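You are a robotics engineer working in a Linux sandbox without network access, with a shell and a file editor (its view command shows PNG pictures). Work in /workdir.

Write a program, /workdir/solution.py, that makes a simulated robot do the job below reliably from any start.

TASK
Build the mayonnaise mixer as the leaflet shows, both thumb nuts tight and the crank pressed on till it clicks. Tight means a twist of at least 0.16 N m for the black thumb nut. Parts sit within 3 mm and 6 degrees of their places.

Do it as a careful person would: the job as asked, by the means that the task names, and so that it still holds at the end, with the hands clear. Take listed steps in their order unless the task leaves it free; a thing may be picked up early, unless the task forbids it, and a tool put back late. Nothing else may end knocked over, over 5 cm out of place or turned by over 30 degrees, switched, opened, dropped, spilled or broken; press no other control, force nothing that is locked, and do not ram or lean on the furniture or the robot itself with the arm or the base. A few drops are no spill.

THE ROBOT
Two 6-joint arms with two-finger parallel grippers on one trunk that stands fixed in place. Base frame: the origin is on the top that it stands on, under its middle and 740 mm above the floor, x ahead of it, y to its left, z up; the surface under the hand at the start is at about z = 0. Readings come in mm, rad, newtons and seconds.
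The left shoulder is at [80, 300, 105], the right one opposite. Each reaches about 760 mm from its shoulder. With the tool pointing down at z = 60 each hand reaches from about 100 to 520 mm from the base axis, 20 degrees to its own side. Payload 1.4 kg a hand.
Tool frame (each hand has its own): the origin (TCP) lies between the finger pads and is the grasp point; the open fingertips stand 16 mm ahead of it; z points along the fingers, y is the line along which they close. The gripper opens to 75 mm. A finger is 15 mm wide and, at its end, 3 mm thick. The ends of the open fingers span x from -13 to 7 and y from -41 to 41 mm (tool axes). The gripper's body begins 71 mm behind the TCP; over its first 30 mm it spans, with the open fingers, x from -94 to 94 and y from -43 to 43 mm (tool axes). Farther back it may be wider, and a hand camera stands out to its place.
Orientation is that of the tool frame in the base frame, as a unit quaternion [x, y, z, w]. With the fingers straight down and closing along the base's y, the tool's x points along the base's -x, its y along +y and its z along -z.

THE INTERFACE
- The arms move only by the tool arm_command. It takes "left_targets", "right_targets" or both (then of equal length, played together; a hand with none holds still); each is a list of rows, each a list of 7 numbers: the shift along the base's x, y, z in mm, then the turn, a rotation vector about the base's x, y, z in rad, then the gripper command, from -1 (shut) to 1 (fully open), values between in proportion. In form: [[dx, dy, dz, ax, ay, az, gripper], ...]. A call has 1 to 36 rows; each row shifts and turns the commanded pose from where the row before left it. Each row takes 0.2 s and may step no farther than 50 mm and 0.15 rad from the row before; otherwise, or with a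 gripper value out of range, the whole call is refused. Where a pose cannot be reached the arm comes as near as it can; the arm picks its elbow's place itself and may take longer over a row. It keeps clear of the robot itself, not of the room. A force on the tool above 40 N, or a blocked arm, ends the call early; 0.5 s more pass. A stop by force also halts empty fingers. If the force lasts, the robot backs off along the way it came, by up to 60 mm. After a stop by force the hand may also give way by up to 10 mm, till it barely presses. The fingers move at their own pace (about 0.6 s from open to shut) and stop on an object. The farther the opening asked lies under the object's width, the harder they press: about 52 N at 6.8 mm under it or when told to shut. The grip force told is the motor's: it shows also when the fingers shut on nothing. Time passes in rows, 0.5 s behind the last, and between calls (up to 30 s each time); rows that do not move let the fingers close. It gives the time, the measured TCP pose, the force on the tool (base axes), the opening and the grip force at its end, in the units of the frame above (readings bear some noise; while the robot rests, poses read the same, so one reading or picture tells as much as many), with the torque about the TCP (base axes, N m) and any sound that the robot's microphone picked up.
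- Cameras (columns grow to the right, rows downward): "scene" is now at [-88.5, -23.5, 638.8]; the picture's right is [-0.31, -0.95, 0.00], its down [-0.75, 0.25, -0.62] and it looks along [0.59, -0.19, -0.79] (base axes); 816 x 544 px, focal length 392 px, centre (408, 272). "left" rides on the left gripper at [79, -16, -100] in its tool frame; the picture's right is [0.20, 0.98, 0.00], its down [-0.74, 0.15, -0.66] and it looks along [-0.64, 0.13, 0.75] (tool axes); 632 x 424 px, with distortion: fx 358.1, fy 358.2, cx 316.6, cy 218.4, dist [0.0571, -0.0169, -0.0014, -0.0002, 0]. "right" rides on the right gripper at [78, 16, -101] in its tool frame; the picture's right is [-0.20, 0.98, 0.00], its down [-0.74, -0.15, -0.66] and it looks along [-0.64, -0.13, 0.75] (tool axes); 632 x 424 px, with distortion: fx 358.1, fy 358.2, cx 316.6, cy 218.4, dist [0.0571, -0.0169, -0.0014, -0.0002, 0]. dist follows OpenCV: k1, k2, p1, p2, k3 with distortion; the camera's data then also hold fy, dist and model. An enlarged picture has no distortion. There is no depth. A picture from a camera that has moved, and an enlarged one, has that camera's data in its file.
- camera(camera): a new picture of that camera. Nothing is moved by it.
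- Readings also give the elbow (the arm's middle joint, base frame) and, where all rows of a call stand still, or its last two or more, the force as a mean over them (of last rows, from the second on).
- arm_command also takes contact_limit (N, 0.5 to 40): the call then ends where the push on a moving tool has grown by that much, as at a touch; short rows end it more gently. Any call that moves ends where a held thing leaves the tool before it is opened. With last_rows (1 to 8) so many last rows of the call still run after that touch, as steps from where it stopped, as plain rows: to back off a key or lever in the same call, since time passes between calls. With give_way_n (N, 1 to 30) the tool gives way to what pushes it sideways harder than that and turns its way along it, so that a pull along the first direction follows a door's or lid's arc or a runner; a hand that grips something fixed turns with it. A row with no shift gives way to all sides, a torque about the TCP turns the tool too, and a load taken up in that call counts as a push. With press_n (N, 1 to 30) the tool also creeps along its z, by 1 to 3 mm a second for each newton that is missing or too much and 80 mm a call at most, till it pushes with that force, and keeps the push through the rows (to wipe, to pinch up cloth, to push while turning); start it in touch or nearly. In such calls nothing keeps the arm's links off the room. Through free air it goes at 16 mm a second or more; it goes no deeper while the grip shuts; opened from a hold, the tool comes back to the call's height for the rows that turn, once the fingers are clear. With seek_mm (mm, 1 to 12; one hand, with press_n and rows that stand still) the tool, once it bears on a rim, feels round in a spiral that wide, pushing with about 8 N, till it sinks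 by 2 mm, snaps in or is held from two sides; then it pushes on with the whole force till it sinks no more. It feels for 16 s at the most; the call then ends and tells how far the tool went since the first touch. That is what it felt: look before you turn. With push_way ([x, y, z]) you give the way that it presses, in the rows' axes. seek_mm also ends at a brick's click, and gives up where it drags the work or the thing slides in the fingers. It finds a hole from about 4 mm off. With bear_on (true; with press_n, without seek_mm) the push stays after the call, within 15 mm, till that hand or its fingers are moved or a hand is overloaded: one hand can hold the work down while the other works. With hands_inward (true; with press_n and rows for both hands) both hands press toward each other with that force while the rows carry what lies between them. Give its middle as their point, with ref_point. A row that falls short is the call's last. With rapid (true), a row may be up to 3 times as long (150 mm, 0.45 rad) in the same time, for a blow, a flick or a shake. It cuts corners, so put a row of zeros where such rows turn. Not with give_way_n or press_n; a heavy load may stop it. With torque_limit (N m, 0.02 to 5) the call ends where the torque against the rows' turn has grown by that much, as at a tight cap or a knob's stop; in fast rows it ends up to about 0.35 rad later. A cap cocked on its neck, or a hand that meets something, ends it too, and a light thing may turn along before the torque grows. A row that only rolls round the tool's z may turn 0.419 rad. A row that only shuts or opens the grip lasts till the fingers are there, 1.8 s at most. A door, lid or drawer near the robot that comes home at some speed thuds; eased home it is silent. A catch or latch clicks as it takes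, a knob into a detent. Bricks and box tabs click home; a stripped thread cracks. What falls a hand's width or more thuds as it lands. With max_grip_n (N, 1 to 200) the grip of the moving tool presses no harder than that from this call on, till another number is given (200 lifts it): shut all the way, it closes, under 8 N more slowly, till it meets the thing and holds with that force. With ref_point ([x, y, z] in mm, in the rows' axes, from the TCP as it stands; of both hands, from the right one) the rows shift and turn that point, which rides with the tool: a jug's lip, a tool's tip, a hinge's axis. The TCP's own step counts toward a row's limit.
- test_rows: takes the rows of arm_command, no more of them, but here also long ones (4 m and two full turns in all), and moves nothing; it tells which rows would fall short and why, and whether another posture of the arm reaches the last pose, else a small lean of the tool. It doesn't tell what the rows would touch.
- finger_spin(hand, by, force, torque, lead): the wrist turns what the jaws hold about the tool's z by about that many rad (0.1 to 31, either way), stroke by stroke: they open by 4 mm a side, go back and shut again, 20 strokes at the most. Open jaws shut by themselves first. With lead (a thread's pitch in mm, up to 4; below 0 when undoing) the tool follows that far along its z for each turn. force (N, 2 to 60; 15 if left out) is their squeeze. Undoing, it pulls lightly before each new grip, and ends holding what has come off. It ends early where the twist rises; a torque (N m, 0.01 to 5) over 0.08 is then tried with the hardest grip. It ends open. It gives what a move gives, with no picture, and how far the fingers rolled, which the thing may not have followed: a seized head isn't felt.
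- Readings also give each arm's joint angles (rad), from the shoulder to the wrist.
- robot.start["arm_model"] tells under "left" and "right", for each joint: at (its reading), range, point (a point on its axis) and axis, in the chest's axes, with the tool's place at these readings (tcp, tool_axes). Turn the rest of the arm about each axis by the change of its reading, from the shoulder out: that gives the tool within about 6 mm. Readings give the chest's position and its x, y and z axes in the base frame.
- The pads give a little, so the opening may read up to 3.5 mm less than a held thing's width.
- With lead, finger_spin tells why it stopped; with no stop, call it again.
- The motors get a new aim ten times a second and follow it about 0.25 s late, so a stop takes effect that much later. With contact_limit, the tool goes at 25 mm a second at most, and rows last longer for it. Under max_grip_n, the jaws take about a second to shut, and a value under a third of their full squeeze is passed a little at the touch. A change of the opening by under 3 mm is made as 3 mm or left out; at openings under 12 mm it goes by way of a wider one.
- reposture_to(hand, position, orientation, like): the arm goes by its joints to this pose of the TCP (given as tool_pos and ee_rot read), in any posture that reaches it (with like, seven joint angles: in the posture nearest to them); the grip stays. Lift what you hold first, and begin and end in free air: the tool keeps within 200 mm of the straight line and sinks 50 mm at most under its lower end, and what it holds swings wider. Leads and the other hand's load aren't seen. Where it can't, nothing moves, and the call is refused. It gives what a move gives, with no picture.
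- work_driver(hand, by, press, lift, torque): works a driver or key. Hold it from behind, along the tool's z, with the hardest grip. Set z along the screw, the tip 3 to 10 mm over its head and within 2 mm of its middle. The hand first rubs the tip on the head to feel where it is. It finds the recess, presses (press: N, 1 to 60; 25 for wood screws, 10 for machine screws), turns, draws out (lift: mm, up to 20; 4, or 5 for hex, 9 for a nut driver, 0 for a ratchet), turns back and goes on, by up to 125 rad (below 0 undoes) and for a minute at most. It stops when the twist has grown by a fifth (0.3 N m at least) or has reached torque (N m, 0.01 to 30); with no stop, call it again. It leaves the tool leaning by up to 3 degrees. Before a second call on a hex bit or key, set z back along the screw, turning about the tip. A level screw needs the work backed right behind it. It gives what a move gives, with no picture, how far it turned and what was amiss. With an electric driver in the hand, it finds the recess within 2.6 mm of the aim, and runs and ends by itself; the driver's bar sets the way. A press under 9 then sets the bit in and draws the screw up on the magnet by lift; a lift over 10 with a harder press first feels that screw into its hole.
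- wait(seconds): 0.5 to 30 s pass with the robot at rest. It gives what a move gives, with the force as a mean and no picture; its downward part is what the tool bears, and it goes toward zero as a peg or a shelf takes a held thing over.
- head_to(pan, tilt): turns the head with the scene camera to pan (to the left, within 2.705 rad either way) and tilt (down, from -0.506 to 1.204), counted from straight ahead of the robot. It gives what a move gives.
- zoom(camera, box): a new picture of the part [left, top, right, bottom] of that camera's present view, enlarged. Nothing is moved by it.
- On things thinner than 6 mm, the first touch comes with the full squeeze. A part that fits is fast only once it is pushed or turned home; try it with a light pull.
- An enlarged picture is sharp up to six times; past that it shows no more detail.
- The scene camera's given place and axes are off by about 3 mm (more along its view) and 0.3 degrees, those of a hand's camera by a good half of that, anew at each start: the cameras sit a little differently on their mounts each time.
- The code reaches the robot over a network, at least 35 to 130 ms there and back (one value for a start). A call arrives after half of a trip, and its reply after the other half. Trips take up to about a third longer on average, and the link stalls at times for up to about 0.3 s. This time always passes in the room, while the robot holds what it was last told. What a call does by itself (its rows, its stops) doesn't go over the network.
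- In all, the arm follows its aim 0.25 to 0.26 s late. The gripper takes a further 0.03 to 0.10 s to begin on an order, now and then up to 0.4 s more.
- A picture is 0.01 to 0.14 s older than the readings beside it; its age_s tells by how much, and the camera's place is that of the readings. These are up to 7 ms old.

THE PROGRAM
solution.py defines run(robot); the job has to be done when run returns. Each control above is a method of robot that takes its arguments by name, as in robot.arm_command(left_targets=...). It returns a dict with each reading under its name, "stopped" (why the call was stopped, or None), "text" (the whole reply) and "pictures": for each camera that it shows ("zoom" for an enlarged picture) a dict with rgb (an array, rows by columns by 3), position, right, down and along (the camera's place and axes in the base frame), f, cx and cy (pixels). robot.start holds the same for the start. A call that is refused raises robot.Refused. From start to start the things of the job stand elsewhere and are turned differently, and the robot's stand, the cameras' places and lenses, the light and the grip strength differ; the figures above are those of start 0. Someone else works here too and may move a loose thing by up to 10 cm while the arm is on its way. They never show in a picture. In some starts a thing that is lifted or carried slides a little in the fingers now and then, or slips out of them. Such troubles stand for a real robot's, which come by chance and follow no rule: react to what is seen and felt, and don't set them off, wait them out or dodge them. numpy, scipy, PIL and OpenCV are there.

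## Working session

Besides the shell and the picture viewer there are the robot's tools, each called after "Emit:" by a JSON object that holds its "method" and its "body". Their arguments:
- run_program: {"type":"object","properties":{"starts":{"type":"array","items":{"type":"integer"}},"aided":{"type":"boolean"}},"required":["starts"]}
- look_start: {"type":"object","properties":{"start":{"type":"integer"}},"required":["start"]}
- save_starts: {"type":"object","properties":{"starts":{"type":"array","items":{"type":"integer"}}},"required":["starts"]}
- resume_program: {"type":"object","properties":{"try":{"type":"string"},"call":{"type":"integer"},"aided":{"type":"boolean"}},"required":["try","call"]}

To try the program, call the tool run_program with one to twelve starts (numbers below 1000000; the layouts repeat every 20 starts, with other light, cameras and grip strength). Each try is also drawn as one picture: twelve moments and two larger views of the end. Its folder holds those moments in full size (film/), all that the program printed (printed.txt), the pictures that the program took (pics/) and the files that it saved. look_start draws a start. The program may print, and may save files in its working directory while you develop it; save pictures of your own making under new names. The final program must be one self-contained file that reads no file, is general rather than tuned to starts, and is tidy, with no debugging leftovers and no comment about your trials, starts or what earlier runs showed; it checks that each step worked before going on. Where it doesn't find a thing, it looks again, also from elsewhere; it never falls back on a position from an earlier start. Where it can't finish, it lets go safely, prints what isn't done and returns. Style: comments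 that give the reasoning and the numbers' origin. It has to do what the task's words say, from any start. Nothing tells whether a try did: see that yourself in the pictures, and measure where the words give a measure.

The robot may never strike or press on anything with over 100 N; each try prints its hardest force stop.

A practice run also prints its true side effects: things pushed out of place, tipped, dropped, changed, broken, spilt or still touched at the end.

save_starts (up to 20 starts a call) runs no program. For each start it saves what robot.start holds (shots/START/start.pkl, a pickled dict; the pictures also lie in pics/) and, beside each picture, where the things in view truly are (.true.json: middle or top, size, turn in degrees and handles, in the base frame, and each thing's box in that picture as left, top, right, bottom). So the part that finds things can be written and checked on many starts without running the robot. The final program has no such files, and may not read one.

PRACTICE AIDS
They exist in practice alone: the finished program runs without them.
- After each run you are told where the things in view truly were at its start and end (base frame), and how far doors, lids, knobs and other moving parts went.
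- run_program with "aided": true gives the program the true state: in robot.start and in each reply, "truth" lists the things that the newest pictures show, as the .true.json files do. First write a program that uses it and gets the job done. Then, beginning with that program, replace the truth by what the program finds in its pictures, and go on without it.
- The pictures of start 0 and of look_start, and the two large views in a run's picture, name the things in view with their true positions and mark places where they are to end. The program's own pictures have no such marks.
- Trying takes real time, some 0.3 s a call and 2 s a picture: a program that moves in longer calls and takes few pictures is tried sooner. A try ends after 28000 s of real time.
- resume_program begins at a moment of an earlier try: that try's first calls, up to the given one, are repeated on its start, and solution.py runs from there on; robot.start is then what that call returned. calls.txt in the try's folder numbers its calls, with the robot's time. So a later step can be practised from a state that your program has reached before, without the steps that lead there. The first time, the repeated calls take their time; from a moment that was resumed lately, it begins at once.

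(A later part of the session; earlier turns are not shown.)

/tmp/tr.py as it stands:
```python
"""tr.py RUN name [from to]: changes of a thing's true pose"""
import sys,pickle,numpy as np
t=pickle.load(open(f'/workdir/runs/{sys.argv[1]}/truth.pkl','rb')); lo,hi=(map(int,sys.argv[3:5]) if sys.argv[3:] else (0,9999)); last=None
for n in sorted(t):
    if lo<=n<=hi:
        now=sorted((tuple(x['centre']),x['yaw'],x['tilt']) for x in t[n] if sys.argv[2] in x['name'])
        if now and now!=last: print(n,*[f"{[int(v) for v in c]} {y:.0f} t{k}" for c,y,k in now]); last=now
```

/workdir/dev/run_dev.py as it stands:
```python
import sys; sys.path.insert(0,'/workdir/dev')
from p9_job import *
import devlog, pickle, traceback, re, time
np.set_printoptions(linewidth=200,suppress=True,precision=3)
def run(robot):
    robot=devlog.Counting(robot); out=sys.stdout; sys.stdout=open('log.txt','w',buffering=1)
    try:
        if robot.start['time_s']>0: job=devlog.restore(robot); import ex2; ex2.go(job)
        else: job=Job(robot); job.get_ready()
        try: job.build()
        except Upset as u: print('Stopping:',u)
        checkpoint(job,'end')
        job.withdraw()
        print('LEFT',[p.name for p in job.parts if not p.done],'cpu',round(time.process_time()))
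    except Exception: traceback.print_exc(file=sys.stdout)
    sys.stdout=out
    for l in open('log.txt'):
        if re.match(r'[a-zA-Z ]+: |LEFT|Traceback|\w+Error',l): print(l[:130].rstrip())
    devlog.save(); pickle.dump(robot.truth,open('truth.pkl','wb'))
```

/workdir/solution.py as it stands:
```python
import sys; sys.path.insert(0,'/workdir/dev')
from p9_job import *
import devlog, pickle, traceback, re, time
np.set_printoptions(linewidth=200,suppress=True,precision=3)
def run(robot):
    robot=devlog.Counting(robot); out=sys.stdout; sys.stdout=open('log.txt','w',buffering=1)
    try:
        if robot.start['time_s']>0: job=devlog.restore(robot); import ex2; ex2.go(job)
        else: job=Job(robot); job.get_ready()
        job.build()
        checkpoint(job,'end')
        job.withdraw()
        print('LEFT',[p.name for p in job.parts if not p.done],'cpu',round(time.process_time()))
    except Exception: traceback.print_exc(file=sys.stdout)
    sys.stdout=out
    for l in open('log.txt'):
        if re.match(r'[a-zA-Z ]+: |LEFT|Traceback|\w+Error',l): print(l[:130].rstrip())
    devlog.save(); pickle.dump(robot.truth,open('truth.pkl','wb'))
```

```bash
cd /workdir; cp dev/run_dev.py solution.py; rm -rf states/*; df -h . | tail -1; du -sh runs
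```

```text
/dev/vda        252G  5.2G   76G   7% /
3.7G	runs
```

Emit:
{"method": "run_program", "body": {"starts": [138,139,142,143,144,145,146,147,149,151,158,159], "aided": true}}

```text
start 138: the program ran to its end; ended at 1528 s after 860 calls; force stops 0; side effects: none; picture: runs/031_start138/film.png
truly, at the start (base frame, mm): mixer jar middle [520.0, 37.0, 65.0], turned -80.0 degrees; mixer bridge middle [499.0, -245.0, 26.0], turned -90.0 degrees; wire beater middle [365.0, 28.0, 76.0], turned 60.0 degrees; small gear middle [204.0, -447.0, 7.0], turned 155.0 degrees; wire beater middle [290.0, -40.0, 76.0], turned -90.0 degrees; small gear middle [279.0, -465.0, 19.0], turned 178.0 degrees; large gear middle [369.0, -454.0, 41.0], turned 158.0 degrees; gear strap middle [425.0, -245.0, 23.0], turned -90.0 degrees; oil funnel middle [500.0, -555.0, 49.0], turned -90.0 degrees; drip pin middle [500.0, -480.0, 50.0], turned -90.0 degrees; black thumb nut middle [310.0, -572.0, 20.0], turned 100.0 degrees; black thumb nut middle [414.0, -561.0, 20.0], turned -163.0 degrees; mixer crank middle [459.0, -453.0, 23.0], turned 75.0 degrees; red napkin middle [481.0, 226.0, 18.0], its own corners [[499.0, 219.0, 8.0], [533.0, 145.0, 10.0], [459.0, 111.0, 1.0], [379.0, 328.0, 1.0]], 33% lying open; blue peg tin middle [270.0, 290.0, 15.0], turned -90.0 degrees; clothes peg middle [260.0, 195.0, 6.0], turned -90.0 degrees
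truly, at the end (base frame, mm): mixer jar middle [306.0, -235.0, 79.0], turned -109.0 degrees; mixer bridge middle [295.0, -255.0, 154.0], turned -90.0 degrees; wire beater middle [306.0, -215.0, 104.0], turned 30.0 degrees; small gear middle [306.0, -215.0, 159.0], turned -117.0 degrees; wire beater middle [305.0, -255.0, 104.0], turned -122.0 degrees; small gear middle [305.0, -255.0, 159.0], turned -131.0 degrees; large gear middle [306.0, -303.0, 180.0], turned 179.0 degrees; gear strap middle [306.0, -254.0, 171.0], turned -90.0 degrees; oil funnel middle [268.0, -235.0, 178.0], turned -44.0 degrees; drip pin middle [266.0, -236.0, 203.0], turned -60.0 degrees; black thumb nut middle [305.0, -350.0, 182.0], turned -69.0 degrees; black thumb nut middle [305.0, -160.0, 182.0], turned 63.0 degrees; mixer crank middle [305.0, -321.0, 215.0], turned -91.0 degrees; red napkin middle [481.0, 226.0, 18.0], its own corners [[499.0, 219.0, 8.0], [533.0, 145.0, 10.0], [459.0, 111.0, 1.0], [379.0, 328.0, 1.0]], 33% lying open; blue peg tin middle [270.0, 290.0, 15.0], turned -90.0 degrees; clothes peg middle [260.0, 195.0, 6.0], turned -90.0 degrees
LEFT [] cpu 128

start 139: the program ran to its end; ended at 1602 s after 1003 calls; force stops 0; side effects: none; picture: runs/031_start139/film.png
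truly, at the start (base frame, mm): mixer jar middle [392.0, 8.0, 65.0], turned -2.0 degrees; mixer bridge middle [499.0, -245.0, 26.0], turned -90.0 degrees; wire beater middle [290.0, 40.0, 76.0], turned -90.0 degrees; small gear middle [239.0, -412.0, 19.0], turned 125.0 degrees; wire beater middle [461.0, -83.0, 76.0], turned -178.0 degrees; small gear middle [183.0, -447.0, 7.0], turned 176.0 degrees; large gear middle [355.0, -489.0, 41.0], turned -136.0 degrees; gear strap middle [425.0, -245.0, 23.0], turned -90.0 degrees; oil funnel middle [442.0, -498.0, 49.0], turned -171.0 degrees; drip pin middle [500.0, -480.0, 50.0], turned -90.0 degrees; black thumb nut middle [277.0, -534.0, 20.0], turned 69.0 degrees; black thumb nut middle [335.0, -555.0, 20.0], turned -90.0 degrees; mixer crank middle [456.0, -428.0, 23.0], turned -35.0 degrees; red napkin middle [481.0, 226.0, 18.0], its own corners [[499.0, 219.0, 8.0], [533.0, 145.0, 10.0], [459.0, 111.0, 1.0], [379.0, 328.0, 1.0]], 33% lying open; blue peg tin middle [270.0, 290.0, 15.0], turned -90.0 degrees; clothes peg middle [260.0, 195.0, 6.0], turned -90.0 degrees
truly, at the end (base frame, mm): mixer jar middle [305.0, -234.0, 79.0], turned -31.0 degrees; mixer bridge middle [295.0, -255.0, 154.0], turned -90.0 degrees; wire beater middle [306.0, -216.0, 104.0], turned -136.0 degrees; small gear middle [305.0, -254.0, 159.0], turned -174.0 degrees; wire beater middle [305.0, -254.0, 104.0], turned -166.0 degrees; small gear middle [306.0, -217.0, 159.0], turned -86.0 degrees; large gear middle [305.0, -303.0, 180.0], turned -107.0 degrees; gear strap middle [305.0, -255.0, 171.0], turned -90.0 degrees; oil funnel middle [268.0, -235.0, 178.0], turned -148.0 degrees; drip pin middle [268.0, -235.0, 203.0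], turned -60.0 degrees; black thumb nut middle [305.0, -160.0, 182.0], turned -60.0 degrees; black thumb nut middle [305.0, -350.0, 182.0], turned 103.0 degrees; mixer crank middle [305.0, -321.0, 215.0], turned -90.0 degrees; red napkin middle [481.0, 226.0, 18.0], its own corners [[499.0, 219.0, 8.0], [533.0, 145.0, 10.0], [459.0, 111.0, 1.0], [379.0, 328.0, 1.0]], 33% lying open; blue peg tin middle [270.0, 290.0, 15.0], turned -90.0 degrees; clothes peg middle [260.0, 195.0, 6.0], turned -90.0 degrees
large gear: the large gear isn't where it was
crank: the crank can't be brought to lie as it should
LEFT [] cpu 150

start 142: the program ran to its end; ended at 1615 s after 999 calls; force stops 0; side effects: none; picture: runs/031_start142/film.png
truly, at the start (base frame, mm): mixer jar middle [469.0, 35.0, 65.0], turned -115.0 degrees; mixer bridge middle [499.0, -245.0, 26.0], turned -90.0 degrees; wire beater middle [340.0, 35.0, 76.0], turned -121.0 degrees; small gear middle [325.0, -603.0, 15.0], turned 173.0 degrees; wire beater middle [290.0, -40.0, 76.0], turned -90.0 degrees; small gear middle [198.0, -398.0, 7.0], turned 87.0 degrees; large gear middle [356.0, -462.0, 41.0], turned 8.0 degrees; gear strap middle [425.0, -245.0, 23.0], turned -90.0 degrees; oil funnel middle [446.0, -539.0, 49.0], turned 19.0 degrees; drip pin middle [500.0, -480.0, 50.0], turned -90.0 degrees; black thumb nut middle [277.0, -500.0, 20.0], turned -96.0 degrees; black thumb nut middle [423.0, -398.0, 20.0], turned 106.0 degrees; mixer crank middle [488.0, -416.0, 23.0], turned 53.0 degrees; red napkin middle [481.0, 226.0, 18.0], its own corners [[499.0, 219.0, 8.0], [533.0, 145.0, 10.0], [459.0, 111.0, 1.0], [379.0, 328.0, 1.0]], 33% lying open; blue peg tin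 middle [270.0, 290.0, 15.0], turned -90.0 degrees; clothes peg middle [260.0, 195.0, 6.0], turned -90.0 degrees
truly, at the end (base frame, mm): mixer jar middle [306.0, -235.0, 79.0], turned -135.0 degrees; mixer bridge middle [294.0, -255.0, 154.0], turned -90.0 degrees; wire beater middle [306.0, -216.0, 104.0], turned -164.0 degrees; small gear middle [305.0, -254.0, 159.0], turned -93.0 degrees; wire beater middle [305.0, -254.0, 104.0], turned -117.0 degrees; small gear middle [306.0, -216.0, 159.0], turned 171.0 degrees; large gear middle [305.0, -303.0, 180.0], turned 36.0 degrees; gear strap middle [306.0, -255.0, 171.0], turned -90.0 degrees; oil funnel middle [268.0, -235.0, 178.0], turned 63.0 degrees; drip pin middle [268.0, -236.0, 203.0], turned -60.0 degrees; black thumb nut middle [305.0, -350.0, 182.0], turned 93.0 degrees; black thumb nut middle [305.0, -160.0, 182.0], turned -78.0 degrees; mixer crank middle [305.0, -322.0, 215.0], turned -90.0 degrees; red napkin middle [481.0, 226.0, 18.0], its own corners [[499.0, 219.0, 8.0], [533.0, 145.0, 10.0], [459.0, 111.0, 1.0], [379.0, 328.0, 1.0]], 33% lying open; blue peg tin middle [270.0, 290.0, 15.0], turned -90.0 degrees; clothes peg middle [260.0, 195.0, 6.0], turned -90.0 degrees
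right small gear: the right small gear isn't where it was
LEFT [] cpu 157

start 143: the program ran to its end; ended at 1496 s after 903 calls; force stops 0; side effects: none; picture: runs/031_start143/film.png
truly, at the start (base frame, mm): mixer jar middle [424.0, 21.0, 65.0], turned -70.0 degrees; mixer bridge middle [499.0, -245.0, 26.0], turned -90.0 degrees; wire beater middle [290.0, 40.0, 76.0], turned -90.0 degrees; small gear middle [193.0, -406.0, 7.0], turned -84.0 degrees; wire beater middle [485.0, -96.0, 76.0], turned 31.0 degrees; small gear middle [271.0, -445.0, 19.0], turned 40.0 degrees; large gear middle [497.0, -410.0, 41.0], turned 131.0 degrees; gear strap middle [425.0, -245.0, 23.0], turned -90.0 degrees; oil funnel middle [435.0, -518.0, 49.0], turned 32.0 degrees; drip pin middle [500.0, -480.0, 50.0], turned -90.0 degrees; black thumb nut middle [207.0, -458.0, 8.0], turned -129.0 degrees; black thumb nut middle [410.0, -451.0, 20.0], turned 111.0 degrees; mixer crank middle [339.0, -489.0, 23.0], turned -76.0 degrees; red napkin middle [481.0, 226.0, 18.0], its own corners [[499.0, 219.0, 8.0], [533.0, 145.0, 10.0], [459.0, 111.0, 1.0], [379.0, 328.0, 1.0]], 33% lying open; blue peg tin middle [270.0, 290.0, 15.0], turned -90.0 degrees; clothes peg middle [260.0, 195.0, 6.0], turned -90.0 degrees
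truly, at the end (base frame, mm): mixer jar middle [306.0, -234.0, 79.0], turned -109.0 degrees; mixer bridge middle [295.0, -255.0, 154.0], turned -90.0 degrees; wire beater middle [306.0, -215.0, 104.0], turned -134.0 degrees; small gear middle [305.0, -253.0, 159.0], turned 12.0 degrees; wire beater middle [305.0, -253.0, 104.0], turned 30.0 degrees; small gear middle [306.0, -216.0, 159.0], turned 97.0 degrees; large gear middle [305.0, -303.0, 180.0], turned 152.0 degrees; gear strap middle [306.0, -255.0, 171.0], turned -90.0 degrees; oil funnel middle [268.0, -235.0, 178.0], turned 82.0 degrees; drip pin middle [266.0, -236.0, 203.0], turned -60.0 degrees; black thumb nut middle [305.0, -350.0, 182.0], turned 38.0 degrees; black thumb nut middle [305.0, -160.0, 182.0], turned -60.0 degrees; mixer crank middle [305.0, -321.0, 215.0], turned -90.0 degrees; red napkin middle [481.0, 226.0, 18.0], its own corners [[499.0, 219.0, 8.0], [533.0, 145.0, 10.0], [459.0, 111.0, 1.0], [379.0, 328.0, 1.0]], 33% lying open; blue peg tin middle [270.0, 290.0, 15.0], turned -90.0 degrees; clothes peg middle [260.0, 195.0, 6.0], turned -90.0 degrees
LEFT [] cpu 127

start 144: the program ran to its end; ended at 1573 s after 925 calls; force stops 0; side effects: none; picture: runs/031_start144/film.png
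truly, at the start (base frame, mm): mixer jar middle [420.0, 11.0, 65.0], turned -144.0 degrees; mixer bridge middle [499.0, -245.0, 26.0], turned -90.0 degrees; wire beater middle [290.0, 40.0, 76.0], turned -90.0 degrees; small gear middle [200.0, -383.0, 7.0], turned -141.0 degrees; wire beater middle [290.0, -40.0, 76.0], turned -90.0 degrees; small gear middle [301.0, -489.0, 19.0], turned -90.0 degrees; large gear middle [364.0, -429.0, 41.0], turned 174.0 degrees; gear strap middle [425.0, -245.0, 23.0], turned -90.0 degrees; oil funnel middle [484.0, -552.0, 49.0], turned 149.0 degrees; drip pin middle [500.0, -480.0, 50.0], turned -90.0 degrees; black thumb nut middle [247.0, -447.0, 20.0], turned 178.0 degrees; black thumb nut middle [400.0, -527.0, 20.0], turned -41.0 degrees; mixer crank middle [477.0, -416.0, 23.0], turned -140.0 degrees; red napkin middle [481.0, 226.0, 18.0], its own corners [[499.0, 219.0, 8.0], [533.0, 145.0, 10.0], [459.0, 111.0, 1.0], [379.0, 328.0, 1.0]], 33% lying open; blue peg tin middle [270.0, 290.0, 15.0], turned -90.0 degrees; clothes peg middle [260.0, 195.0, 6.0], turned -90.0 degrees
truly, at the end (base frame, mm): mixer jar middle [306.0, -236.0, 79.0], turned -133.0 degrees; mixer bridge middle [295.0, -255.0, 154.0], turned -90.0 degrees; wire beater middle [306.0, -216.0, 104.0], turned -137.0 degrees; small gear middle [306.0, -216.0, 159.0], turned -58.0 degrees; wire beater middle [305.0, -254.0, 104.0], turned -118.0 degrees; small gear middle [305.0, -255.0, 159.0], turned -30.0 degrees; large gear middle [305.0, -303.0, 180.0], turned -178.0 degrees; gear strap middle [306.0, -256.0, 171.0], turned -90.0 degrees; oil funnel middle [267.0, -235.0, 178.0], turned -167.0 degrees; drip pin middle [267.0, -235.0,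 203.0], turned -59.0 degrees; black thumb nut middle [305.0, -350.0, 182.0], turned 22.0 degrees; black thumb nut middle [305.0, -160.0, 182.0], turned -177.0 degrees; mixer crank middle [305.0, -321.0, 215.0], turned -90.0 degrees; red napkin middle [481.0, 226.0, 18.0], its own corners [[499.0, 219.0, 8.0], [533.0, 145.0, 10.0], [459.0, 111.0, 1.0], [379.0, 328.0, 1.0]], 33% lying open; blue peg tin middle [270.0, 290.0, 15.0], turned -90.0 degrees; clothes peg middle [260.0, 195.0, 6.0], turned -90.0 degrees
bridge: the right arm was stopped: stopped in row 10 (right hand): the held thing left the tool; the commanded pose is now the mea
LEFT [] cpu 134

start 145: the program ran to its end; ended at 2136 s after 1280 calls; force stops 0; side effects: none; picture: runs/031_start145/film.png
truly, at the start (base frame, mm): mixer jar middle [403.0, -22.0, 65.0], turned 23.0 degrees; mixer bridge middle [499.0, -245.0, 26.0], turned -90.0 degrees; wire beater middle [290.0, 40.0, 76.0], turned -90.0 degrees; small gear middle [218.0, -424.0, 16.0], turned 63.0 degrees; wire beater middle [290.0, -40.0, 76.0], turned -90.0 degrees; small gear middle [270.0, -485.0, 19.0], turned -90.0 degrees; large gear middle [341.0, -420.0, 41.0], turned -100.0 degrees; gear strap middle [425.0, -245.0, 23.0], turned -90.0 degrees; oil funnel middle [412.0, -564.0, 49.0], turned -18.0 degrees; drip pin middle [500.0, -480.0, 50.0], turned -90.0 degrees; black thumb nut middle [287.0, -562.0, 20.0], turned -69.0 degrees; black thumb nut middle [335.0, -555.0, 20.0], turned -90.0 degrees; mixer crank middle [444.0, -446.0, 23.0], turned -99.0 degrees; red napkin middle [481.0, 226.0, 18.0], its own corners [[499.0, 219.0, 8.0], [533.0, 145.0, 10.0], [459.0, 111.0, 1.0], [379.0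, 328.0, 1.0]], 33% lying open; blue peg tin middle [270.0, 290.0, 15.0], turned -90.0 degrees; clothes peg middle [260.0, 195.0, 6.0], turned -90.0 degrees
truly, at the end (base frame, mm): mixer jar middle [306.0, -234.0, 79.0], turned 26.0 degrees; mixer bridge middle [295.0, -255.0, 154.0], turned -90.0 degrees; wire beater middle [306.0, -216.0, 104.0], turned -134.0 degrees; small gear middle [306.0, -254.0, 159.0], turned 174.0 degrees; wire beater middle [306.0, -254.0, 104.0], turned -118.0 degrees; small gear middle [306.0, -215.0, 159.0], turned -28.0 degrees; large gear middle [305.0, -303.0, 180.0], turned -115.0 degrees; gear strap middle [306.0, -254.0, 171.0], turned -90.0 degrees; oil funnel middle [267.0, -235.0, 178.0], turned 27.0 degrees; drip pin middle [269.0, -236.0, 203.0], turned -62.0 degrees; black thumb nut middle [305.0, -160.0, 182.0], turned 164.0 degrees; black thumb nut middle [305.0, -350.0, 182.0], turned 109.0 degrees; mixer crank middle [305.0, -321.0, 215.0], turned -90.0 degrees; red napkin middle [481.0, 226.0, 18.0], its own corners [[499.0, 219.0, 8.0], [533.0, 145.0, 10.0], [459.0, 111.0, 1.0], [379.0, 328.0, 1.0]], 33% lying open; blue peg tin middle [270.0, 290.0, 15.0], turned -90.0 degrees; clothes peg middle [260.0, 195.0, 6.0], turned -90.0 degrees
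crank: the crank can't be brought to lie as it should
crank: the crank can't be brought to lie as it should
crank: the right arm can't get there
crank: something is in the hand's way
LEFT [] cpu 225

start 146: the program ran to its end; ended at 2000 s after 1096 calls; force stops 0; side effects: none; picture: runs/031_start146/film.png
truly, at the start (base frame, mm): mixer jar middle [488.0, -14.0, 65.0], turned -169.0 degrees; mixer bridge middle [499.0, -245.0, 26.0], turned -90.0 degrees; wire beater middle [354.0, 15.0, 76.0], turned 109.0 degrees; small gear middle [205.0, -452.0, 7.0], turned 169.0 degrees; wire beater middle [290.0, -40.0, 76.0], turned -90.0 degrees; small gear middle [306.0, -602.0, 16.0], turned -168.0 degrees; large gear middle [350.0, -440.0, 41.0], turned -90.0 degrees; gear strap middle [425.0, -245.0, 23.0], turned -90.0 degrees; oil funnel middle [532.0, -561.0, 49.0], turned -63.0 degrees; drip pin middle [500.0, -480.0, 50.0], turned -90.0 degrees; black thumb nut middle [321.0, -503.0, 20.0], turned 75.0 degrees; black thumb nut middle [384.0, -513.0, 20.0], turned 172.0 degrees; mixer crank middle [493.0, -380.0, 23.0], turned -161.0 degrees; red napkin middle [481.0, 226.0, 18.0], its own corners [[499.0, 219.0, 8.0], [533.0, 145.0, 10.0], [459.0, 111.0, 1.0], [379.0, 328.0, 1.0]], 33% lying open; blue peg tin middle [270.0, 290.0, 15.0], turned -90.0 degrees; clothes peg middle [260.0, 195.0, 6.0], turned -90.0 degrees
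truly, at the end (base frame, mm): mixer jar middle [306.0, -237.0, 79.0], turned -157.0 degrees; mixer bridge middle [294.0, -255.0, 154.0], turned -90.0 degrees; wire beater middle [305.0, -215.0, 104.0], turned 69.0 degrees; small gear middle [305.0, -215.0, 159.0], turned -116.0 degrees; wire beater middle [305.0, -254.0, 104.0], turned -118.0 degrees; small gear middle [305.0, -253.0, 159.0], turned -58.0 degrees; large gear middle [305.0, -302.0, 180.0], turned -64.0 degrees; gear strap middle [305.0, -254.0, 171.0], turned -90.0 degrees; oil funnel middle [267.0, -235.0, 178.0], turned -19.0 degrees; drip pin middle [268.0, -235.0, 203.0], turned -59.0 degrees; black thumb nut middle [305.0, -350.0, 182.0], turned -125.0 degrees; black thumb nut middle [305.0, -160.0, 182.0], turned 32.0 degrees; mixer crank middle [305.0, -321.0, 215.0], turned -90.0 degrees; red napkin middle [481.0, 226.0, 18.0], its own corners [[499.0, 219.0, 8.0], [533.0, 145.0, 10.0], [459.0, 111.0, 1.0], [379.0, 328.0, 1.0]], 33% lying open; blue peg tin middle [270.0, 290.0, 15.0], turned -90.0 degrees; clothes peg middle [260.0, 195.0, 6.0], turned -90.0 degrees
right small gear: the right small gear isn't where it was
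right small gear: the right small gear isn't where it was
LEFT [] cpu 209

start 147: the program ran to its end; ended at 1594 s after 958 calls; force stops 0; side effects: none; picture: runs/031_start147/film.png
truly, at the start (base frame, mm): mixer jar middle [455.0, 0.0, 65.0], turned -90.0 degrees; mixer bridge middle [499.0, -245.0, 26.0], turned -90.0 degrees; wire beater middle [351.0, -17.0, 76.0], turned -58.0 degrees; small gear middle [193.0, -459.0, 7.0], turned -34.0 degrees; wire beater middle [351.0, -86.0, 76.0], turned 97.0 degrees; small gear middle [294.0, -558.0, 19.0], turned -122.0 degrees; large gear middle [349.0, -461.0, 41.0], turned -139.0 degrees; gear strap middle [425.0, -245.0, 23.0], turned -90.0 degrees; oil funnel middle [515.0, -540.0, 49.0], turned -179.0 degrees; drip pin middle [500.0, -480.0, 50.0], turned -90.0 degrees; black thumb nut middle [271.0, -434.0, 20.0], turned -70.0 degrees; black thumb nut middle [512.0, -432.0, 20.0], turned 129.0 degrees; mixer crank middle [445.0, -493.0, 23.0], turned 42.0 degrees; red napkin middle [481.0, 226.0, 18.0], its own corners [[499.0, 219.0, 8.0], [533.0, 145.0, 10.0], [459.0, 111.0, 1.0], [379.0, 328.0, 1.0]], 33% lying open; blue peg tin middle [270.0, 290.0, 15.0], turned -90.0 degrees; clothes peg middle [260.0, 195.0, 6.0], turned -90.0 degrees
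truly, at the end (base frame, mm): mixer jar middle [306.0, -235.0, 79.0], turned -94.0 degrees; mixer bridge middle [295.0, -255.0, 154.0], turned -90.0 degrees; wire beater middle [306.0, -254.0, 104.0], turned -89.0 degrees; small gear middle [307.0, -216.0, 159.0], turned 56.0 degrees; wire beater middle [306.0, -216.0, 104.0], turned 102.0 degrees; small gear middle [306.0, -254.0, 159.0], turned -59.0 degrees; large gear middle [305.0, -303.0, 180.0], turned -122.0 degrees; gear strap middle [306.0, -255.0, 171.0], turned -90.0 degrees; oil funnel middle [268.0, -235.0, 178.0], turned -133.0 degrees; drip pin middle [269.0, -235.0, 203.0], turned -60.0 degrees; black thumb nut middle [305.0, -350.0, 182.0], turned 104.0 degrees; black thumb nut middle [305.0, -160.0, 182.0], turned 17.0 degrees; mixer crank middle [305.0, -322.0, 215.0], turned -90.0 degrees; red napkin middle [481.0, 226.0, 18.0], its own corners [[499.0, 219.0, 8.0], [533.0, 145.0, 10.0], [459.0, 111.0, 1.0], [379.0, 328.0, 1.0]], 33% lying open; blue peg tin middle [270.0, 290.0, 15.0], turned -90.0 degrees; clothes peg middle [260.0, 195.0, 6.0], turned -90.0 degrees
LEFT [] cpu 129

start 149: the program ran to its end; ended at 1704 s after 992 calls; force stops 0; side effects: none; picture: runs/031_start149/film.png
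truly, at the start (base frame, mm): mixer jar middle [426.0, 17.0, 65.0], turned -178.0 degrees; mixer bridge middle [449.0, -245.0, 26.0], turned -90.0 degrees; wire beater middle [352.0, -98.0, 76.0], turned 11.0 degrees; wire beater middle [276.0, -13.0, 76.0], turned 168.0 degrees; small gear middle [202.0, -473.0, 19.0], turned 102.0 degrees; large gear middle [300.0, -440.0, 41.0], turned -90.0 degrees; gear strap middle [375.0, -245.0, 23.0], turned -90.0 degrees; oil funnel middle [454.0, -394.0, 49.0], turned 174.0 degrees; drip pin middle [450.0, -480.0, 50.0], turned -90.0 degrees; black thumb nut middle [236.0, -555.0, 20.0], turned -126.0 degrees; black thumb nut middle [379.0, -551.0, 20.0], turned 162.0 degrees; mixer crank middle [382.0, -476.0, 23.0], turned 37.0 degrees; red napkin middle [431.0, 226.0, 18.0], its own corners [[449.0, 219.0, 8.0], [483.0, 145.0, 10.0], [409.0, 111.0, 1.0], [329.0, 328.0, 1.0]], 33% lying open; yellow t-shirt middle [291.0, -732.0, 32.0], its own corners (two of the hem, then the upper outer ends) [[295.0, -811.0, 1.0], [287.0, -739.0, 1.0], [389.0, -683.0, 1.0], [214.0, -787.0, 1.0]], the middle of its top edge [313.0, -648.0, 5.0], 21% lying open; blue peg tin middle [220.0, 290.0, 15.0], turned -90.0 degrees; clothes peg middle [210.0, 195.0, 6.0], turned -90.0 degrees
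truly, at the end (base frame, mm): mixer jar middle [256.0, -235.0, 79.0], turned -163.0 degrees; mixer bridge middle [244.0, -255.0, 154.0], turned -90.0 degrees; wire beater middle [255.0, -255.0, 104.0], turned 13.0 degrees; small gear middle [255.0, -255.0, 159.0], turned -14.0 degrees; wire beater middle [255.0, -216.0, 104.0], turned 153.0 degrees; small gear middle [255.0, -215.0, 159.0], turned -159.0 degrees; large gear middle [255.0, -303.0, 180.0], turned -64.0 degrees; gear strap middle [256.0, -256.0, 171.0], turned -90.0 degrees; oil funnel middle [218.0, -235.0, 178.0], turned -125.0 degrees; drip pin middle [218.0, -235.0, 203.0], turned -49.0 degrees; black thumb nut middle [255.0, -350.0, 182.0], turned 67.0 degrees; black thumb nut middle [255.0, -160.0, 182.0], turned 55.0 degrees; mixer crank middle [255.0, -322.0, 215.0], turned -90.0 degrees; red napkin middle [431.0, 226.0, 18.0], its own corners [[449.0, 219.0, 8.0], [483.0, 145.0, 10.0], [409.0, 111.0, 1.0], [329.0, 328.0, 1.0]], 33% lying open; blue peg tin middle [220.0, 290.0, 15.0], turned -90.0 degrees; clothes peg middle [210.0, 195.0, 6.0], turned -90.0 degrees
LEFT [] cpu 177

start 151: the program ran to its end; ended at 1704 s after 1022 calls; force stops 0; side effects: none; picture: runs/031_start151/film.png
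truly, at the start (base frame, mm): mixer jar middle [417.0, 19.0, 65.0], turned -33.0 degrees; mixer bridge middle [499.0, -245.0, 26.0], turned -90.0 degrees; wire beater middle [290.0, 40.0, 76.0], turned -90.0 degrees; small gear middle [318.0, -601.0, 16.0], turned 47.0 degrees; wire beater middle [471.0, -101.0, 76.0], turned -115.0 degrees; small gear middle [194.0, -407.0, 7.0], turned 60.0 degrees; large gear middle [336.0, -421.0, 41.0], turned 169.0 degrees; gear strap middle [425.0, -245.0, 23.0], turned -90.0 degrees; oil funnel middle [332.0, -518.0, 49.0], turned 11.0 degrees; drip pin middle [500.0, -480.0, 50.0], turned -90.0 degrees; black thumb nut middle [250.0, -563.0, 20.0], turned 17.0 degrees; black thumb nut middle [442.0, -532.0, 20.0], turned 53.0 degrees; mixer crank middle [420.0, -450.0, 23.0], turned 93.0 degrees; red napkin middle [481.0, 226.0, 18.0], its own corners [[499.0, 219.0, 8.0], [533.0, 145.0, 10.0], [459.0, 111.0, 1.0], [379.0, 328.0, 1.0]], 33% lying open; blue peg tin middle [270.0, 290.0, 15.0], turned -90.0 degrees; clothes peg middle [260.0, 195.0, 6.0], turned -90.0 degrees
truly, at the end (base frame, mm): mixer jar middle [306.0, -235.0, 79.0], turned -37.0 degrees; mixer bridge middle [294.0, -255.0, 154.0], turned -90.0 degrees; wire beater middle [305.0, -215.0, 104.0], turned -134.0 degrees; small gear middle [305.0, -254.0, 159.0], turned 70.0 degrees; wire beater middle [305.0, -254.0, 104.0], turned -108.0 degrees; small gear middle [305.0, -215.0, 159.0], turned 159.0 degrees; large gear middle [304.0, -303.0, 180.0], turned 159.0 degrees; gear strap middle [305.0, -254.0, 171.0], turned -90.0 degrees; oil funnel middle [267.0, -235.0, 178.0], turned 70.0 degrees; drip pin middle [265.0, -234.0, 203.0], turned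 -60.0 degrees; black thumb nut middle [305.0, -350.0, 182.0], turned -139.0 degrees; black thumb nut middle [305.0, -160.0, 182.0], turned -90.0 degrees; mixer crank middle [304.0, -321.0, 215.0], turned -90.0 degrees; red napkin middle [481.0, 226.0, 18.0], its own corners [[499.0, 219.0, 8.0], [533.0, 145.0, 10.0], [459.0, 111.0, 1.0], [379.0, 328.0, 1.0]], 33% lying open; blue peg tin middle [270.0, 290.0, 15.0], turned -90.0 degrees; clothes peg middle [260.0, 195.0, 6.0], turned -90.0 degrees
right small gear: the right small gear isn't where it was
right small gear: the fingers didn't close on the right small gear as they should
right small gear: the fingers didn't close on the right small gear as they should
LEFT [] cpu 174

start 158: the program ran to its end; ended at 1566 s after 939 calls; force stops 0; side effects: none; picture: runs/031_start158/film.png
truly, at the start (base frame, mm): mixer jar middle [520.0, 37.0, 65.0], turned -80.0 degrees; mixer bridge middle [499.0, -245.0, 26.0], turned -90.0 degrees; wire beater middle [365.0, 28.0, 76.0], turned 60.0 degrees; small gear middle [204.0, -447.0, 7.0], turned 155.0 degrees; wire beater middle [290.0, -40.0, 76.0], turned -90.0 degrees; small gear middle [279.0, -465.0, 19.0], turned 178.0 degrees; large gear middle [369.0, -454.0, 41.0], turned 158.0 degrees; gear strap middle [425.0, -245.0, 23.0], turned -90.0 degrees; oil funnel middle [500.0, -555.0, 49.0], turned -90.0 degrees; drip pin middle [500.0, -480.0, 50.0], turned -90.0 degrees; black thumb nut middle [310.0, -572.0, 20.0], turned 100.0 degrees; black thumb nut middle [414.0, -561.0, 20.0], turned -163.0 degrees; mixer crank middle [459.0, -453.0, 23.0], turned 75.0 degrees; red napkin middle [481.0, 226.0, 18.0], its own corners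 [[499.0, 219.0, 8.0], [533.0, 145.0, 10.0], [459.0, 111.0, 1.0], [379.0, 328.0, 1.0]], 33% lying open; blue peg tin middle [270.0, 290.0, 15.0], turned -90.0 degrees; clothes peg middle [260.0, 195.0, 6.0], turned -90.0 degrees
truly, at the end (base frame, mm): mixer jar middle [306.0, -235.0, 79.0], turned -118.0 degrees; mixer bridge middle [295.0, -255.0, 154.0], turned -90.0 degrees; wire beater middle [305.0, -215.0, 104.0], turned 30.0 degrees; small gear middle [305.0, -216.0, 159.0], turned -116.0 degrees; wire beater middle [305.0, -254.0, 104.0], turned -134.0 degrees; small gear middle [305.0, -254.0, 159.0], turned -131.0 degrees; large gear middle [305.0, -303.0, 180.0], turned 174.0 degrees; gear strap middle [306.0, -256.0, 171.0], turned -90.0 degrees; oil funnel middle [268.0, -235.0, 178.0], turned -46.0 degrees; drip pin middle [268.0, -235.0, 203.0], turned -60.0 degrees; black thumb nut middle [305.0, -350.0, 182.0], turned -86.0 degrees; black thumb nut middle [305.0, -160.0, 182.0], turned 48.0 degrees; mixer crank middle [305.0, -321.0, 215.0], turned -91.0 degrees; red napkin middle [481.0, 226.0, 18.0], its own corners [[499.0, 219.0, 8.0], [533.0, 145.0, 10.0], [459.0, 111.0, 1.0], [379.0, 328.0, 1.0]], 33% lying open; blue peg tin middle [270.0, 290.0, 15.0], turned -90.0 degrees; clothes peg middle [260.0, 195.0, 6.0], turned -90.0 degrees
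LEFT [] cpu 130

start 159: the program ran to its end; ended at 1730 s after 1025 calls; force stops 0; side effects: none; picture: runs/031_start159/film.png
truly, at the start (base frame, mm): mixer jar middle [392.0, 8.0, 65.0], turned -2.0 degrees; mixer bridge middle [499.0, -245.0, 26.0], turned -90.0 degrees; wire beater middle [290.0, 40.0, 76.0], turned -90.0 degrees; small gear middle [239.0, -412.0, 19.0], turned 125.0 degrees; wire beater middle [461.0, -83.0, 76.0], turned -178.0 degrees; small gear middle [183.0, -447.0, 7.0], turned 176.0 degrees; large gear middle [355.0, -489.0, 41.0], turned -136.0 degrees; gear strap middle [425.0, -245.0, 23.0], turned -90.0 degrees; oil funnel middle [442.0, -498.0, 49.0], turned -171.0 degrees; drip pin middle [500.0, -480.0, 50.0], turned -90.0 degrees; black thumb nut middle [277.0, -534.0, 20.0], turned 69.0 degrees; black thumb nut middle [335.0, -555.0, 20.0], turned -90.0 degrees; mixer crank middle [456.0, -428.0, 23.0], turned -35.0 degrees; red napkin middle [481.0, 226.0, 18.0], its own corners [[499.0, 219.0, 8.0], [533.0, 145.0, 10.0], [459.0, 111.0, 1.0], [379.0, 328.0, 1.0]], 33% lying open; blue peg tin middle [270.0, 290.0, 15.0], turned -90.0 degrees; clothes peg middle [260.0, 195.0, 6.0], turned -90.0 degrees
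truly, at the end (base frame, mm): mixer jar middle [305.0, -235.0, 79.0], turned -26.0 degrees; mixer bridge middle [294.0, -255.0, 154.0], turned -90.0 degrees; wire beater middle [305.0, -216.0, 104.0], turned -134.0 degrees; small gear middle [306.0, -254.0, 159.0], turned -161.0 degrees; wire beater middle [305.0, -254.0, 104.0], turned -164.0 degrees; small gear middle [305.0, -216.0, 159.0], turned -87.0 degrees; large gear middle [305.0, -303.0, 180.0], turned -109.0 degrees; gear strap middle [306.0, -256.0, 171.0], turned -90.0 degrees; oil funnel middle [267.0, -235.0, 178.0], turned -141.0 degrees; drip pin middle [266.0, -235.0, 203.0], turned -61.0 degrees; black thumb nut middle [305.0, -350.0, 182.0], turned -101.0 degrees; black thumb nut middle [305.0, -160.0, 182.0], turned 148.0 degrees; mixer crank middle [305.0, -321.0, 215.0], turned -90.0 degrees; red napkin middle [481.0, 226.0, 18.0], its own corners [[499.0, 219.0, 8.0], [533.0, 145.0, 10.0], [459.0, 111.0, 1.0], [379.0, 328.0, 1.0]], 33% lying open; blue peg tin middle [270.0, 290.0, 15.0], turned -90.0 degrees; clothes peg middle [260.0, 195.0, 6.0], turned -90.0 degrees
crank: the right arm was stopped: stopped in row 7 (right hand): the held thing left the tool; the commanded pose is now the measu
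LEFT [] cpu 150
```

```bash
cd /workdir/runs; for r in 139 142 146 151; do echo "=========== $r"; grep -n -B9 "gear isn't where\|gear as they" 031_start$r/log.txt | grep -v "watcher\|trim" | cut -c1-180; done
```

```text
=========== 139
376-    look 42 sure 1.06 hand [-0.  -0.3  0.4] offset [ 0.3 -0.3 -0.5  1.7  0.8 -2.4] {'right small gear': 0.96, 'right beater': 1.05, 'stand': 1.03}
377-      part [-0.7  0.1 -0.1] [-0.   0.3  0.1] at [ 306.9 -248.7  158.4]
378-   seated [-0.11 -0.46 -0.08 -0.01  0.01  2.63] [0.49 0.01]
379-== large gear  call 311  t 440  real 789
380-   grasp [-4.  2. 45.] [ 0.34 -0.18 -0.93] q [-0.59  0.12  1.97  0.67  1.53 -0.09]
381-      tries [0.21, 0.21, 0.19]
382-    look 43 sure 0.89 hand [-0.   0.8 -0.2] offset [ 0.2 -0.2 -0.5  1.9  0.2 -2.7] {'large gear': 0.21, 'stand': -1.0}
383-      part [0.1 0.1 0. ] [-0.   0.1  0.8] at [ 357.9 -483.2   40.9]
384:large gear: the large gear isn't where it was
=========== 142
405-      bring [2.  1.3 0.3] [0.  0.9 0.2]
407-      bring [  7.6   3.7 -20.8] [0.  0.9 0.2]
408-      bring [1.2 0.3 0.6] [ 0.3 -0.2  0.4]
410-   opening 20.4 22 60.4
411-      tries [0.38, 0.47, 0.5]
412-    look 53 sure 0.90 hand [-0.6 -0.2 -1.3] offset [-0.2  0.9 -0.9  2.4 -1.2 -2.5] {'right small gear': 0.5, 'stand': -1.0}
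413-      part [-0.4 -2.  -0.1] [-1.2 -0.   0.7] at [ 319.4 -603.9   33.7]
414:right small gear: the right small gear isn't where it was
=========== 146
409-      bring [-0.6 -1.4  2.1] [ 0.1 -0.1  0.1]
410-      bring [ 1.  -1.1  1.3] [-0.1 -0.   0.2]
414-   opening 20.3 22 54.9
415-      tries [0.36, 0.44, 0.46]
416-    look 67 sure 0.00 hand [0. 0. 0.] offset [ 0.  -0.4  0.3 -0.7 -0.3  3.7] {'right small gear': 0.46, 'stand': -1.0}
417-      part [ 1.3 -1.7  1. ] [2.7 0.9 1.7] at [ 305.  -609.5   42.8]
418:right small gear: the right small gear isn't where it was
--
440-      tries [0.62, 0.7]
441-   grasp [-7.  4. 25.] [ 0.53  0.23 -0.81] q [-1.12  0.62  1.46  1.04  0.95 -0.34]
442-      tries [0.8, 0.79, 0.8, 0.8, 0.8]
443-      tries [0.43, 0.43, 0.42]
444-    look 72 sure 0.80 hand [-4.4 -0.4 -1.6] offset [-0.5 -0.3  0.6 -0.6 -0.1  3.8] {'right small gear': 0.43, 'stand': -1.0}
445-      part [ 1.1 -0.3  0. ] [ 5.6 -0.9 -1.5] at [ 302.3 -603.5   16. ]
446:right small gear: the right small gear isn't where it was
=========== 151
347-      bring [ 0.7 -1.1  1.5] [-0.2 -0.1 -0.2]
348-      bring [ 1.3 -2.1  1.2] [-0.4 -0.3 -0.2]
352-   opening 19.9 22 51.6
353-      tries [0.38, 0.51, 0.49]
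354-    look 48 sure 1.07 hand [ 0.3  0.3 -1.8] offset [-0.1 -0.7  1.1  0.2 -0.2 -0.7] {'right small gear': 0.51, 'stand': -1.0}
355-      part [ 1.1 -0.9 -1. ] [3.  1.2 1.4] at [ 323.5 -602.    36.2]
356:right small gear: the right small gear isn't where it was
--
388-    look 54 sure 0.81 hand [-0.3 -0.   1. ] offset [-0.8 -0.4  1.   0.7 -1.3 -1.6] {'right small gear': 0.68, 'stand': -1.0}
389-      part [ 0.6 -0.4 -0.3] [-0.8 -2.   1.2] at [ 321.  -602.2   17.7]
390-      bring [-1.2  1.4 -1.1] [-0.4 -1.6  1.3]
391-      bring [-0.   0.1 -0. ] [-0.  -0.1  0.1]
393-      bring [  1.7  -1.6 -21.9] [-0.  -0.1  0.1]
394-      bring [0.8 0.6 0.3] [0.  0.1 0.1]
396-   opening 0.0 22 39.2
397:right small gear: the fingers didn't close on the right small gear as they should
--
414-    look 57 sure 0.91 hand [0.5 0.3 0.2] offset [-0.4 -0.1  0.1  1.4 -1.  -1. ] {'right small gear': 0.78, 'stand': -1.0}
415-      part [ 0.7 -0.4 -0.3] [-2.  -2.4  1.3] at [ 321.7 -606.3   18. ]
416-      bring [-2.3  0.4 -1.2] [-1.8 -2.5  0.9]
417-      bring [ 1.2 -0.4 -1.5] [ 0.2 -0.2  0.1]
419-      bring [  9.4   2.3 -21.7] [ 0.2 -0.2  0.1]
420-      bring [0.5 0.1 0.4] [0.1 0.2 0.2]
422-   opening 0.0 22 39.3
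423:right small gear: the fingers didn't close on the right small gear as they should
```

```bash
cd /workdir/runs; cat /tmp/crop.py | head -30; awk '/== right small gear  call/,/== right small gear carried/' 031_start151/log.txt | grep -v "watcher\|trim\|bring" | cut -c1-180; python /tmp/tr.py 031_start151 "small gear" 280 420
```

```text
"""crop.py RUN body z half n1,n2 [raw] : crops round a point of a body"""
import sys; sys.path.insert(0,'/workdir/dev')
from vl import *
run,name,z,half=sys.argv[1],sys.argv[2],float(sys.argv[3]),float(sys.argv[4]); ims=[]; S=int(([a[1:] for a in sys.argv if a[0]=='@']+[300])[0])
for n in sys.argv[5].split(','):
    n,_,which=n.partition(':')
    d,allb,bodies,arms,pics=load(run,n); P=apply(allb[name].T,[0,0,z])
    for i,p in enumerate(pics):
        if which and str(i) not in which: continue
        u,v=p.project(P); r=half/p.pixel(P); s=S/2/r
        M=np.array([[s,0,S/2-s*u],[0,s,S/2-s*v]]); im=cv2.warpAffine(p.rgb,M,(S,S),flags=cv2.INTER_CUBIC)
        if 'raw' not in sys.argv:
            for b in bodies:
                e=visible_edges(b,p,bodies+arms,3)
                for w in (p.project(apply(b.T,e[:,:3]))@M[:,:2].T+M[:,2]) if len(e) else []:
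                    if abs(w).max()<2000: cv2.circle(im,tuple(int(round(x*16)) for x in w),12,(255,0,255),-1,cv2.LINE_AA,4)
        ims.append(cv2.putText(im,f'{n}',(5,20),0,.6,(255,255,0),2))
k=1860//S
while len(ims)%k and len(ims)>k: ims.append(ims[0]*0)
cv2.imwrite('/tmp/s.jpg',np.vstack([np.hstack(ims[i:i+k]) for i in range(0,len(ims),k)])[...,::-1])
== right small gear  call 269  t 392  real 673
    look 38 sure 1.11 hand [-0.1 -0.9 -1.2] offset [-0.5 -0.4  0.4  0.9 -1.1 -1.2] {'stand': 1.09}
    look 40 sure 1.13 hand [-0.3 -0.1  0.1] offset [-0.4 -0.3  0.4  1.1 -0.8 -1.1] {'stand': 1.02}
    look 42 sure 1.09 hand [1.  2.7 0.6] offset [-0.1 -0.5  0.3  1.1 -1.  -1.3] {'stand': 0.44}
    look 44 sure 1.08 hand [ 0.4 -0.3 -2.1] offset [-0.2 -0.3  0.3  1.  -1.3 -1.3] {'stand': -1.0}
   right small gear 0.85 [ 322. -601.   18.] 38 True
   grasp [-3.  5. 27.] [ 0.26  0.2  -0.94] q [-1.04  0.74  1.21  1.23  1.24  0.07]
    look 46 sure 0.95 hand [-0.4 -0.9  0.2] offset [ 0.1 -0.6  0.5  0.7 -0.2 -0.9] {'right small gear': 0.87, 'stand': -1.0}
      part [-0.7  0.1 -0.1] [ 0.1  0.4 -0.1] at [ 321.  -600.7   17.8]
    look 47 sure 0.90 hand [-1.7 -0.7 -0.4] offset [-0.1 -1.1  1.3  0.  -0.  -0.6] {'right small gear': 0.85, 'stand': -1.0}
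      part [ 0.3  0.2 -0. ] [-0.4  0.2 -0.1] at [ 321.3 -600.4   17.8]
   opening 19.9 22 51.6
      tries [0.38, 0.51, 0.49]
    look 48 sure 1.07 hand [ 0.3  0.3 -1.8] offset [-0.1 -0.7  1.1  0.2 -0.2 -0.7] {'right small gear': 0.51, 'stand': -1.0}
      part [ 1.1 -0.9 -1. ] [3.  1.2 1.4] at [ 323.5 -602.    36.2]
right small gear: the right small gear isn't where it was
== right small gear  call 311  t 473  real 939
      aim_here [-0.001  0.002  0.    -0.002 -0.001 -0.002] None
      tries [0.41, 0.53, 0.41]
    look 49 sure 1.05 hand [0.2 0.1 0.4] offset [-0.1 -0.7  1.   0.3 -0.4 -0.8] {'right small gear': 0.53, 'stand': -1.0}
      part [ 1.7 -0.9  1.1] [4.3 0.6 3.5] at [ 324.3 -601.9   36. ]
      tries [0.32, 0.55, 0.45]
    look 50 sure 1.08 hand [ 0.1  0.2 -0.7] offset [-0.1 -0.6  0.9  0.4 -0.5 -0.9] {'right small gear': 0.55, 'stand': -1.0}
      part [ 1.8 -0.9  0.1] [ 1.7  0.6 -0. ] at [ 322.7 -601.    37.4]
      tries [0.57, 0.57, 0.57]
    look 51 sure 1.06 hand [-0.5  0.2  0. ] offset [-0.3  0.2 -0.   1.5 -1.  -1.1] {'right small gear': 0.57, 'stand': -1.0}
      part [-0.4  0.2  0.2] [ 0.8 -0.3 -0.9] at [ 320.  -600.1   34.4]
      tries [0.62, 0.61]
   grasp [ 0.  7. 26.] [ 0.01 -0.05 -1.  ] q [-0.94  0.61  1.35  1.13  1.59  0.62]
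      tries [0.72, 0.75, 0.75, 0.75, 0.74]
      tries [0.61, 0.58, 0.57]
    look 53 sure 0.75 hand [-2.7 -0.7 -1.6] offset [-0.7 -0.1  0.8  0.9 -1.1 -1.6] {'right small gear': 0.61, 'stand': -1.0}
      part [ 0.6 -0.6 -0.2] [-1.1 -1.5  1.9] at [ 320.5 -601.8   17.9]
      tries [0.79, 0.8, 0.8, 0.81, 0.8]
      tries [0.68, 0.66, 0.67]
    look 54 sure 0.81 hand [-0.3 -0.   1. ] offset [-0.8 -0.4  1.   0.7 -1.3 -1.6] {'right small gear': 0.68, 'stand': -1.0}
      part [ 0.6 -0.4 -0.3] [-0.8 -2.   1.2] at [ 321.  -602.2   17.7]
   opening 0.0 22 39.2
right small gear: the fingers didn't close on the right small gear as they should
== right small gear  call 345  t 509  real 1042
      aim_here [ 0.    -0.001  0.     0.     0.002  0.001] None
      tries [0.82, 0.82]
   grasp [-4.  4. 27.] [ 0.4   0.12 -0.91] q [-1.04  0.58  1.45  1.01  1.15 -0.26]
      tries [0.82, 0.83, 0.82, 0.76, 0.83]
      tries [0.61, 0.7, 0.74]
    look 56 sure 0.83 hand [1.8 0.4 1.9] offset [-0.4 -0.  -0.1  1.6 -0.9 -0.9] {'right small gear': 0.74, 'stand': -1.0}
      part [-1.3 -2.2 -0.2] [ 1.8  4.1 -0. ] at [ 321.1 -606.1   18.1]
      tries [0.76, 0.76, 0.78]
    look 57 sure 0.91 hand [0.5 0.3 0.2] offset [-0.4 -0.1  0.1  1.4 -1.  -1. ] {'right small gear': 0.78, 'stand': -1.0}
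      part [ 0.7 -0.4 -0.3] [-2.  -2.4  1.3] at [ 321.7 -606.3   18. ]
   opening 0.0 22 39.3
right small gear: the fingers didn't close on the right small gear as they should
== right small gear  call 372  t 539  real 1101
      aim_here [-0.002 -0.002  0.     0.     0.    -0.002] None
      tries [0.43, 0.45]
    look 59 sure 1.12 hand [0.5 0.2 1.3] offset [-0.4 -0.4  0.   1.2 -1.1 -1.1] {'stand': 1.08}
    look 61 sure 1.13 hand [-0.1 -0.3  0.6] offset [-0.2 -0.2 -0.1  1.4 -0.7 -0.9] {'stand': 0.99}
    look 63 sure 1.08 hand [0.9 2.5 1.1] offset [ 0.  -0.4 -0.2  1.4 -0.9 -1.2] {'stand': 0.43}
    look 65 sure 1.07 hand [ 0.2  0.4 -2.7] offset [-0.  -0.3  0.2  1.1 -1.3 -1.2] {'stand': -1.0}
   right small gear 0.98 [ 332. -607.   15.] 25 True
   grasp [-5.  1. 27.] [ 0.49  0.27 -0.83] q [-1.06  0.67  1.33  1.13  0.98 -0.72]
    look 67 sure 1.05 hand [-0.1 -0.7 -1.7] offset [ 0.1 -0.4  0.4  0.7 -0.9 -1.1] {'right small gear': 0.9, 'stand': -1.0}
      part [-0.5 -0.3 -0.2] [ 0.3  0.6 -0.2] at [ 331.3 -607.6   14.9]
    look 68 sure 1.04 hand [-2.7 -0.7  0.4] offset [-0.3 -0.3  0.2  1.2 -0.8 -1.1] {'right small gear': 0.88, 'stand': -1.0}
      part [ 0.2  0.1 -0.2] [ 0.3 -0.1  0. ] at [ 331.4 -607.6   14.7]
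   opening 20.7 22 50.6
      tries [0.81, 0.81, 0.82]
    look 69 sure 1.07 hand [ 0.1 -1.  -1.1] offset [-0.3 -0.2  0.3  0.8 -0.7 -1.1] {'right small gear': 0.82, 'stand': -1.0}
      part [ 0.6 -0.8 -1.2] [ 0.8  0.3 -0.5] at [ 332.6 -607.7   29. ]
    look 70 sure 1.04 hand [-1.6 -0.5  1.3] offset [-0.  -0.5  0.1  1.2 -0.3 -1. ] {'right small gear': 0.78, 'right beater': 1.07, 'stand': 0.97}
      part [-1.4 -0.4  1.1] [ 0.1 -0.1  0.5] at [ 304.6 -253.2  192.9]
== right small gear carried  call 417  t 617  real 1260
280 [305, -215, 159] 159 t0 [318, -602, 16] 47 t38
304 [305, -215, 159] 159 t0 [318, -601, 16] 48 t38
306 [305, -215, 159] 159 t0 [318, -604, 15] 49 t32
308 [305, -215, 159] 159 t0 [321, -605, 16] 44 t32
309 [305, -215, 159] 159 t0 [321, -605, 34] 44 t32
311 [305, -215, 159] 159 t0 [321, -606, 34] 44 t32
314 [305, -215, 159] 159 t0 [320, -605, 35] 44 t32
316 [305, -215, 159] 159 t0 [317, -603, 33] 44 t31
318 [305, -215, 159] 159 t0 [319, -603, 22] 45 t30
319 [305, -215, 159] 159 t0 [318, -602, 17] 45 t30
321 [305, -215, 159] 159 t0 [319, -606, 15] 42 t29
344 [305, -215, 159] 159 t0 [322, -608, 14] 45 t26
371 [305, -215, 159] 159 t0 [326, -608, 14] 37 t26
374 [305, -215, 159] 159 t0 [328, -608, 14] 38 t26
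410 [305, -215, 159] 159 t0 [329, -607, 14] 38 t27
411 [305, -215, 159] 159 t0 [329, -608, 29] 37 t28
413 [301, -254, 193] 70 t0 [305, -215, 159] 159 t0
418 [305, -253, 177] 70 t0 [305, -215, 159] 159 t0
```

```bash
cd /workdir/runs; python /tmp/crop.py 031_start151 "right small gear" 7 45 46,47,48,53,54,57 @310; cp /tmp/s.jpg /tmp/a.jpg; python /tmp/crop.py 031_start151 "right small gear" 7 45 46,47,48,53,54,57 raw @310; python -c "
import cv2,numpy as np
cv2.imwrite('/tmp/s.jpg',np.vstack([cv2.imread('/tmp/a.jpg'),cv2.imread('/tmp/s.jpg')]))"
```

```text
(no output)
```

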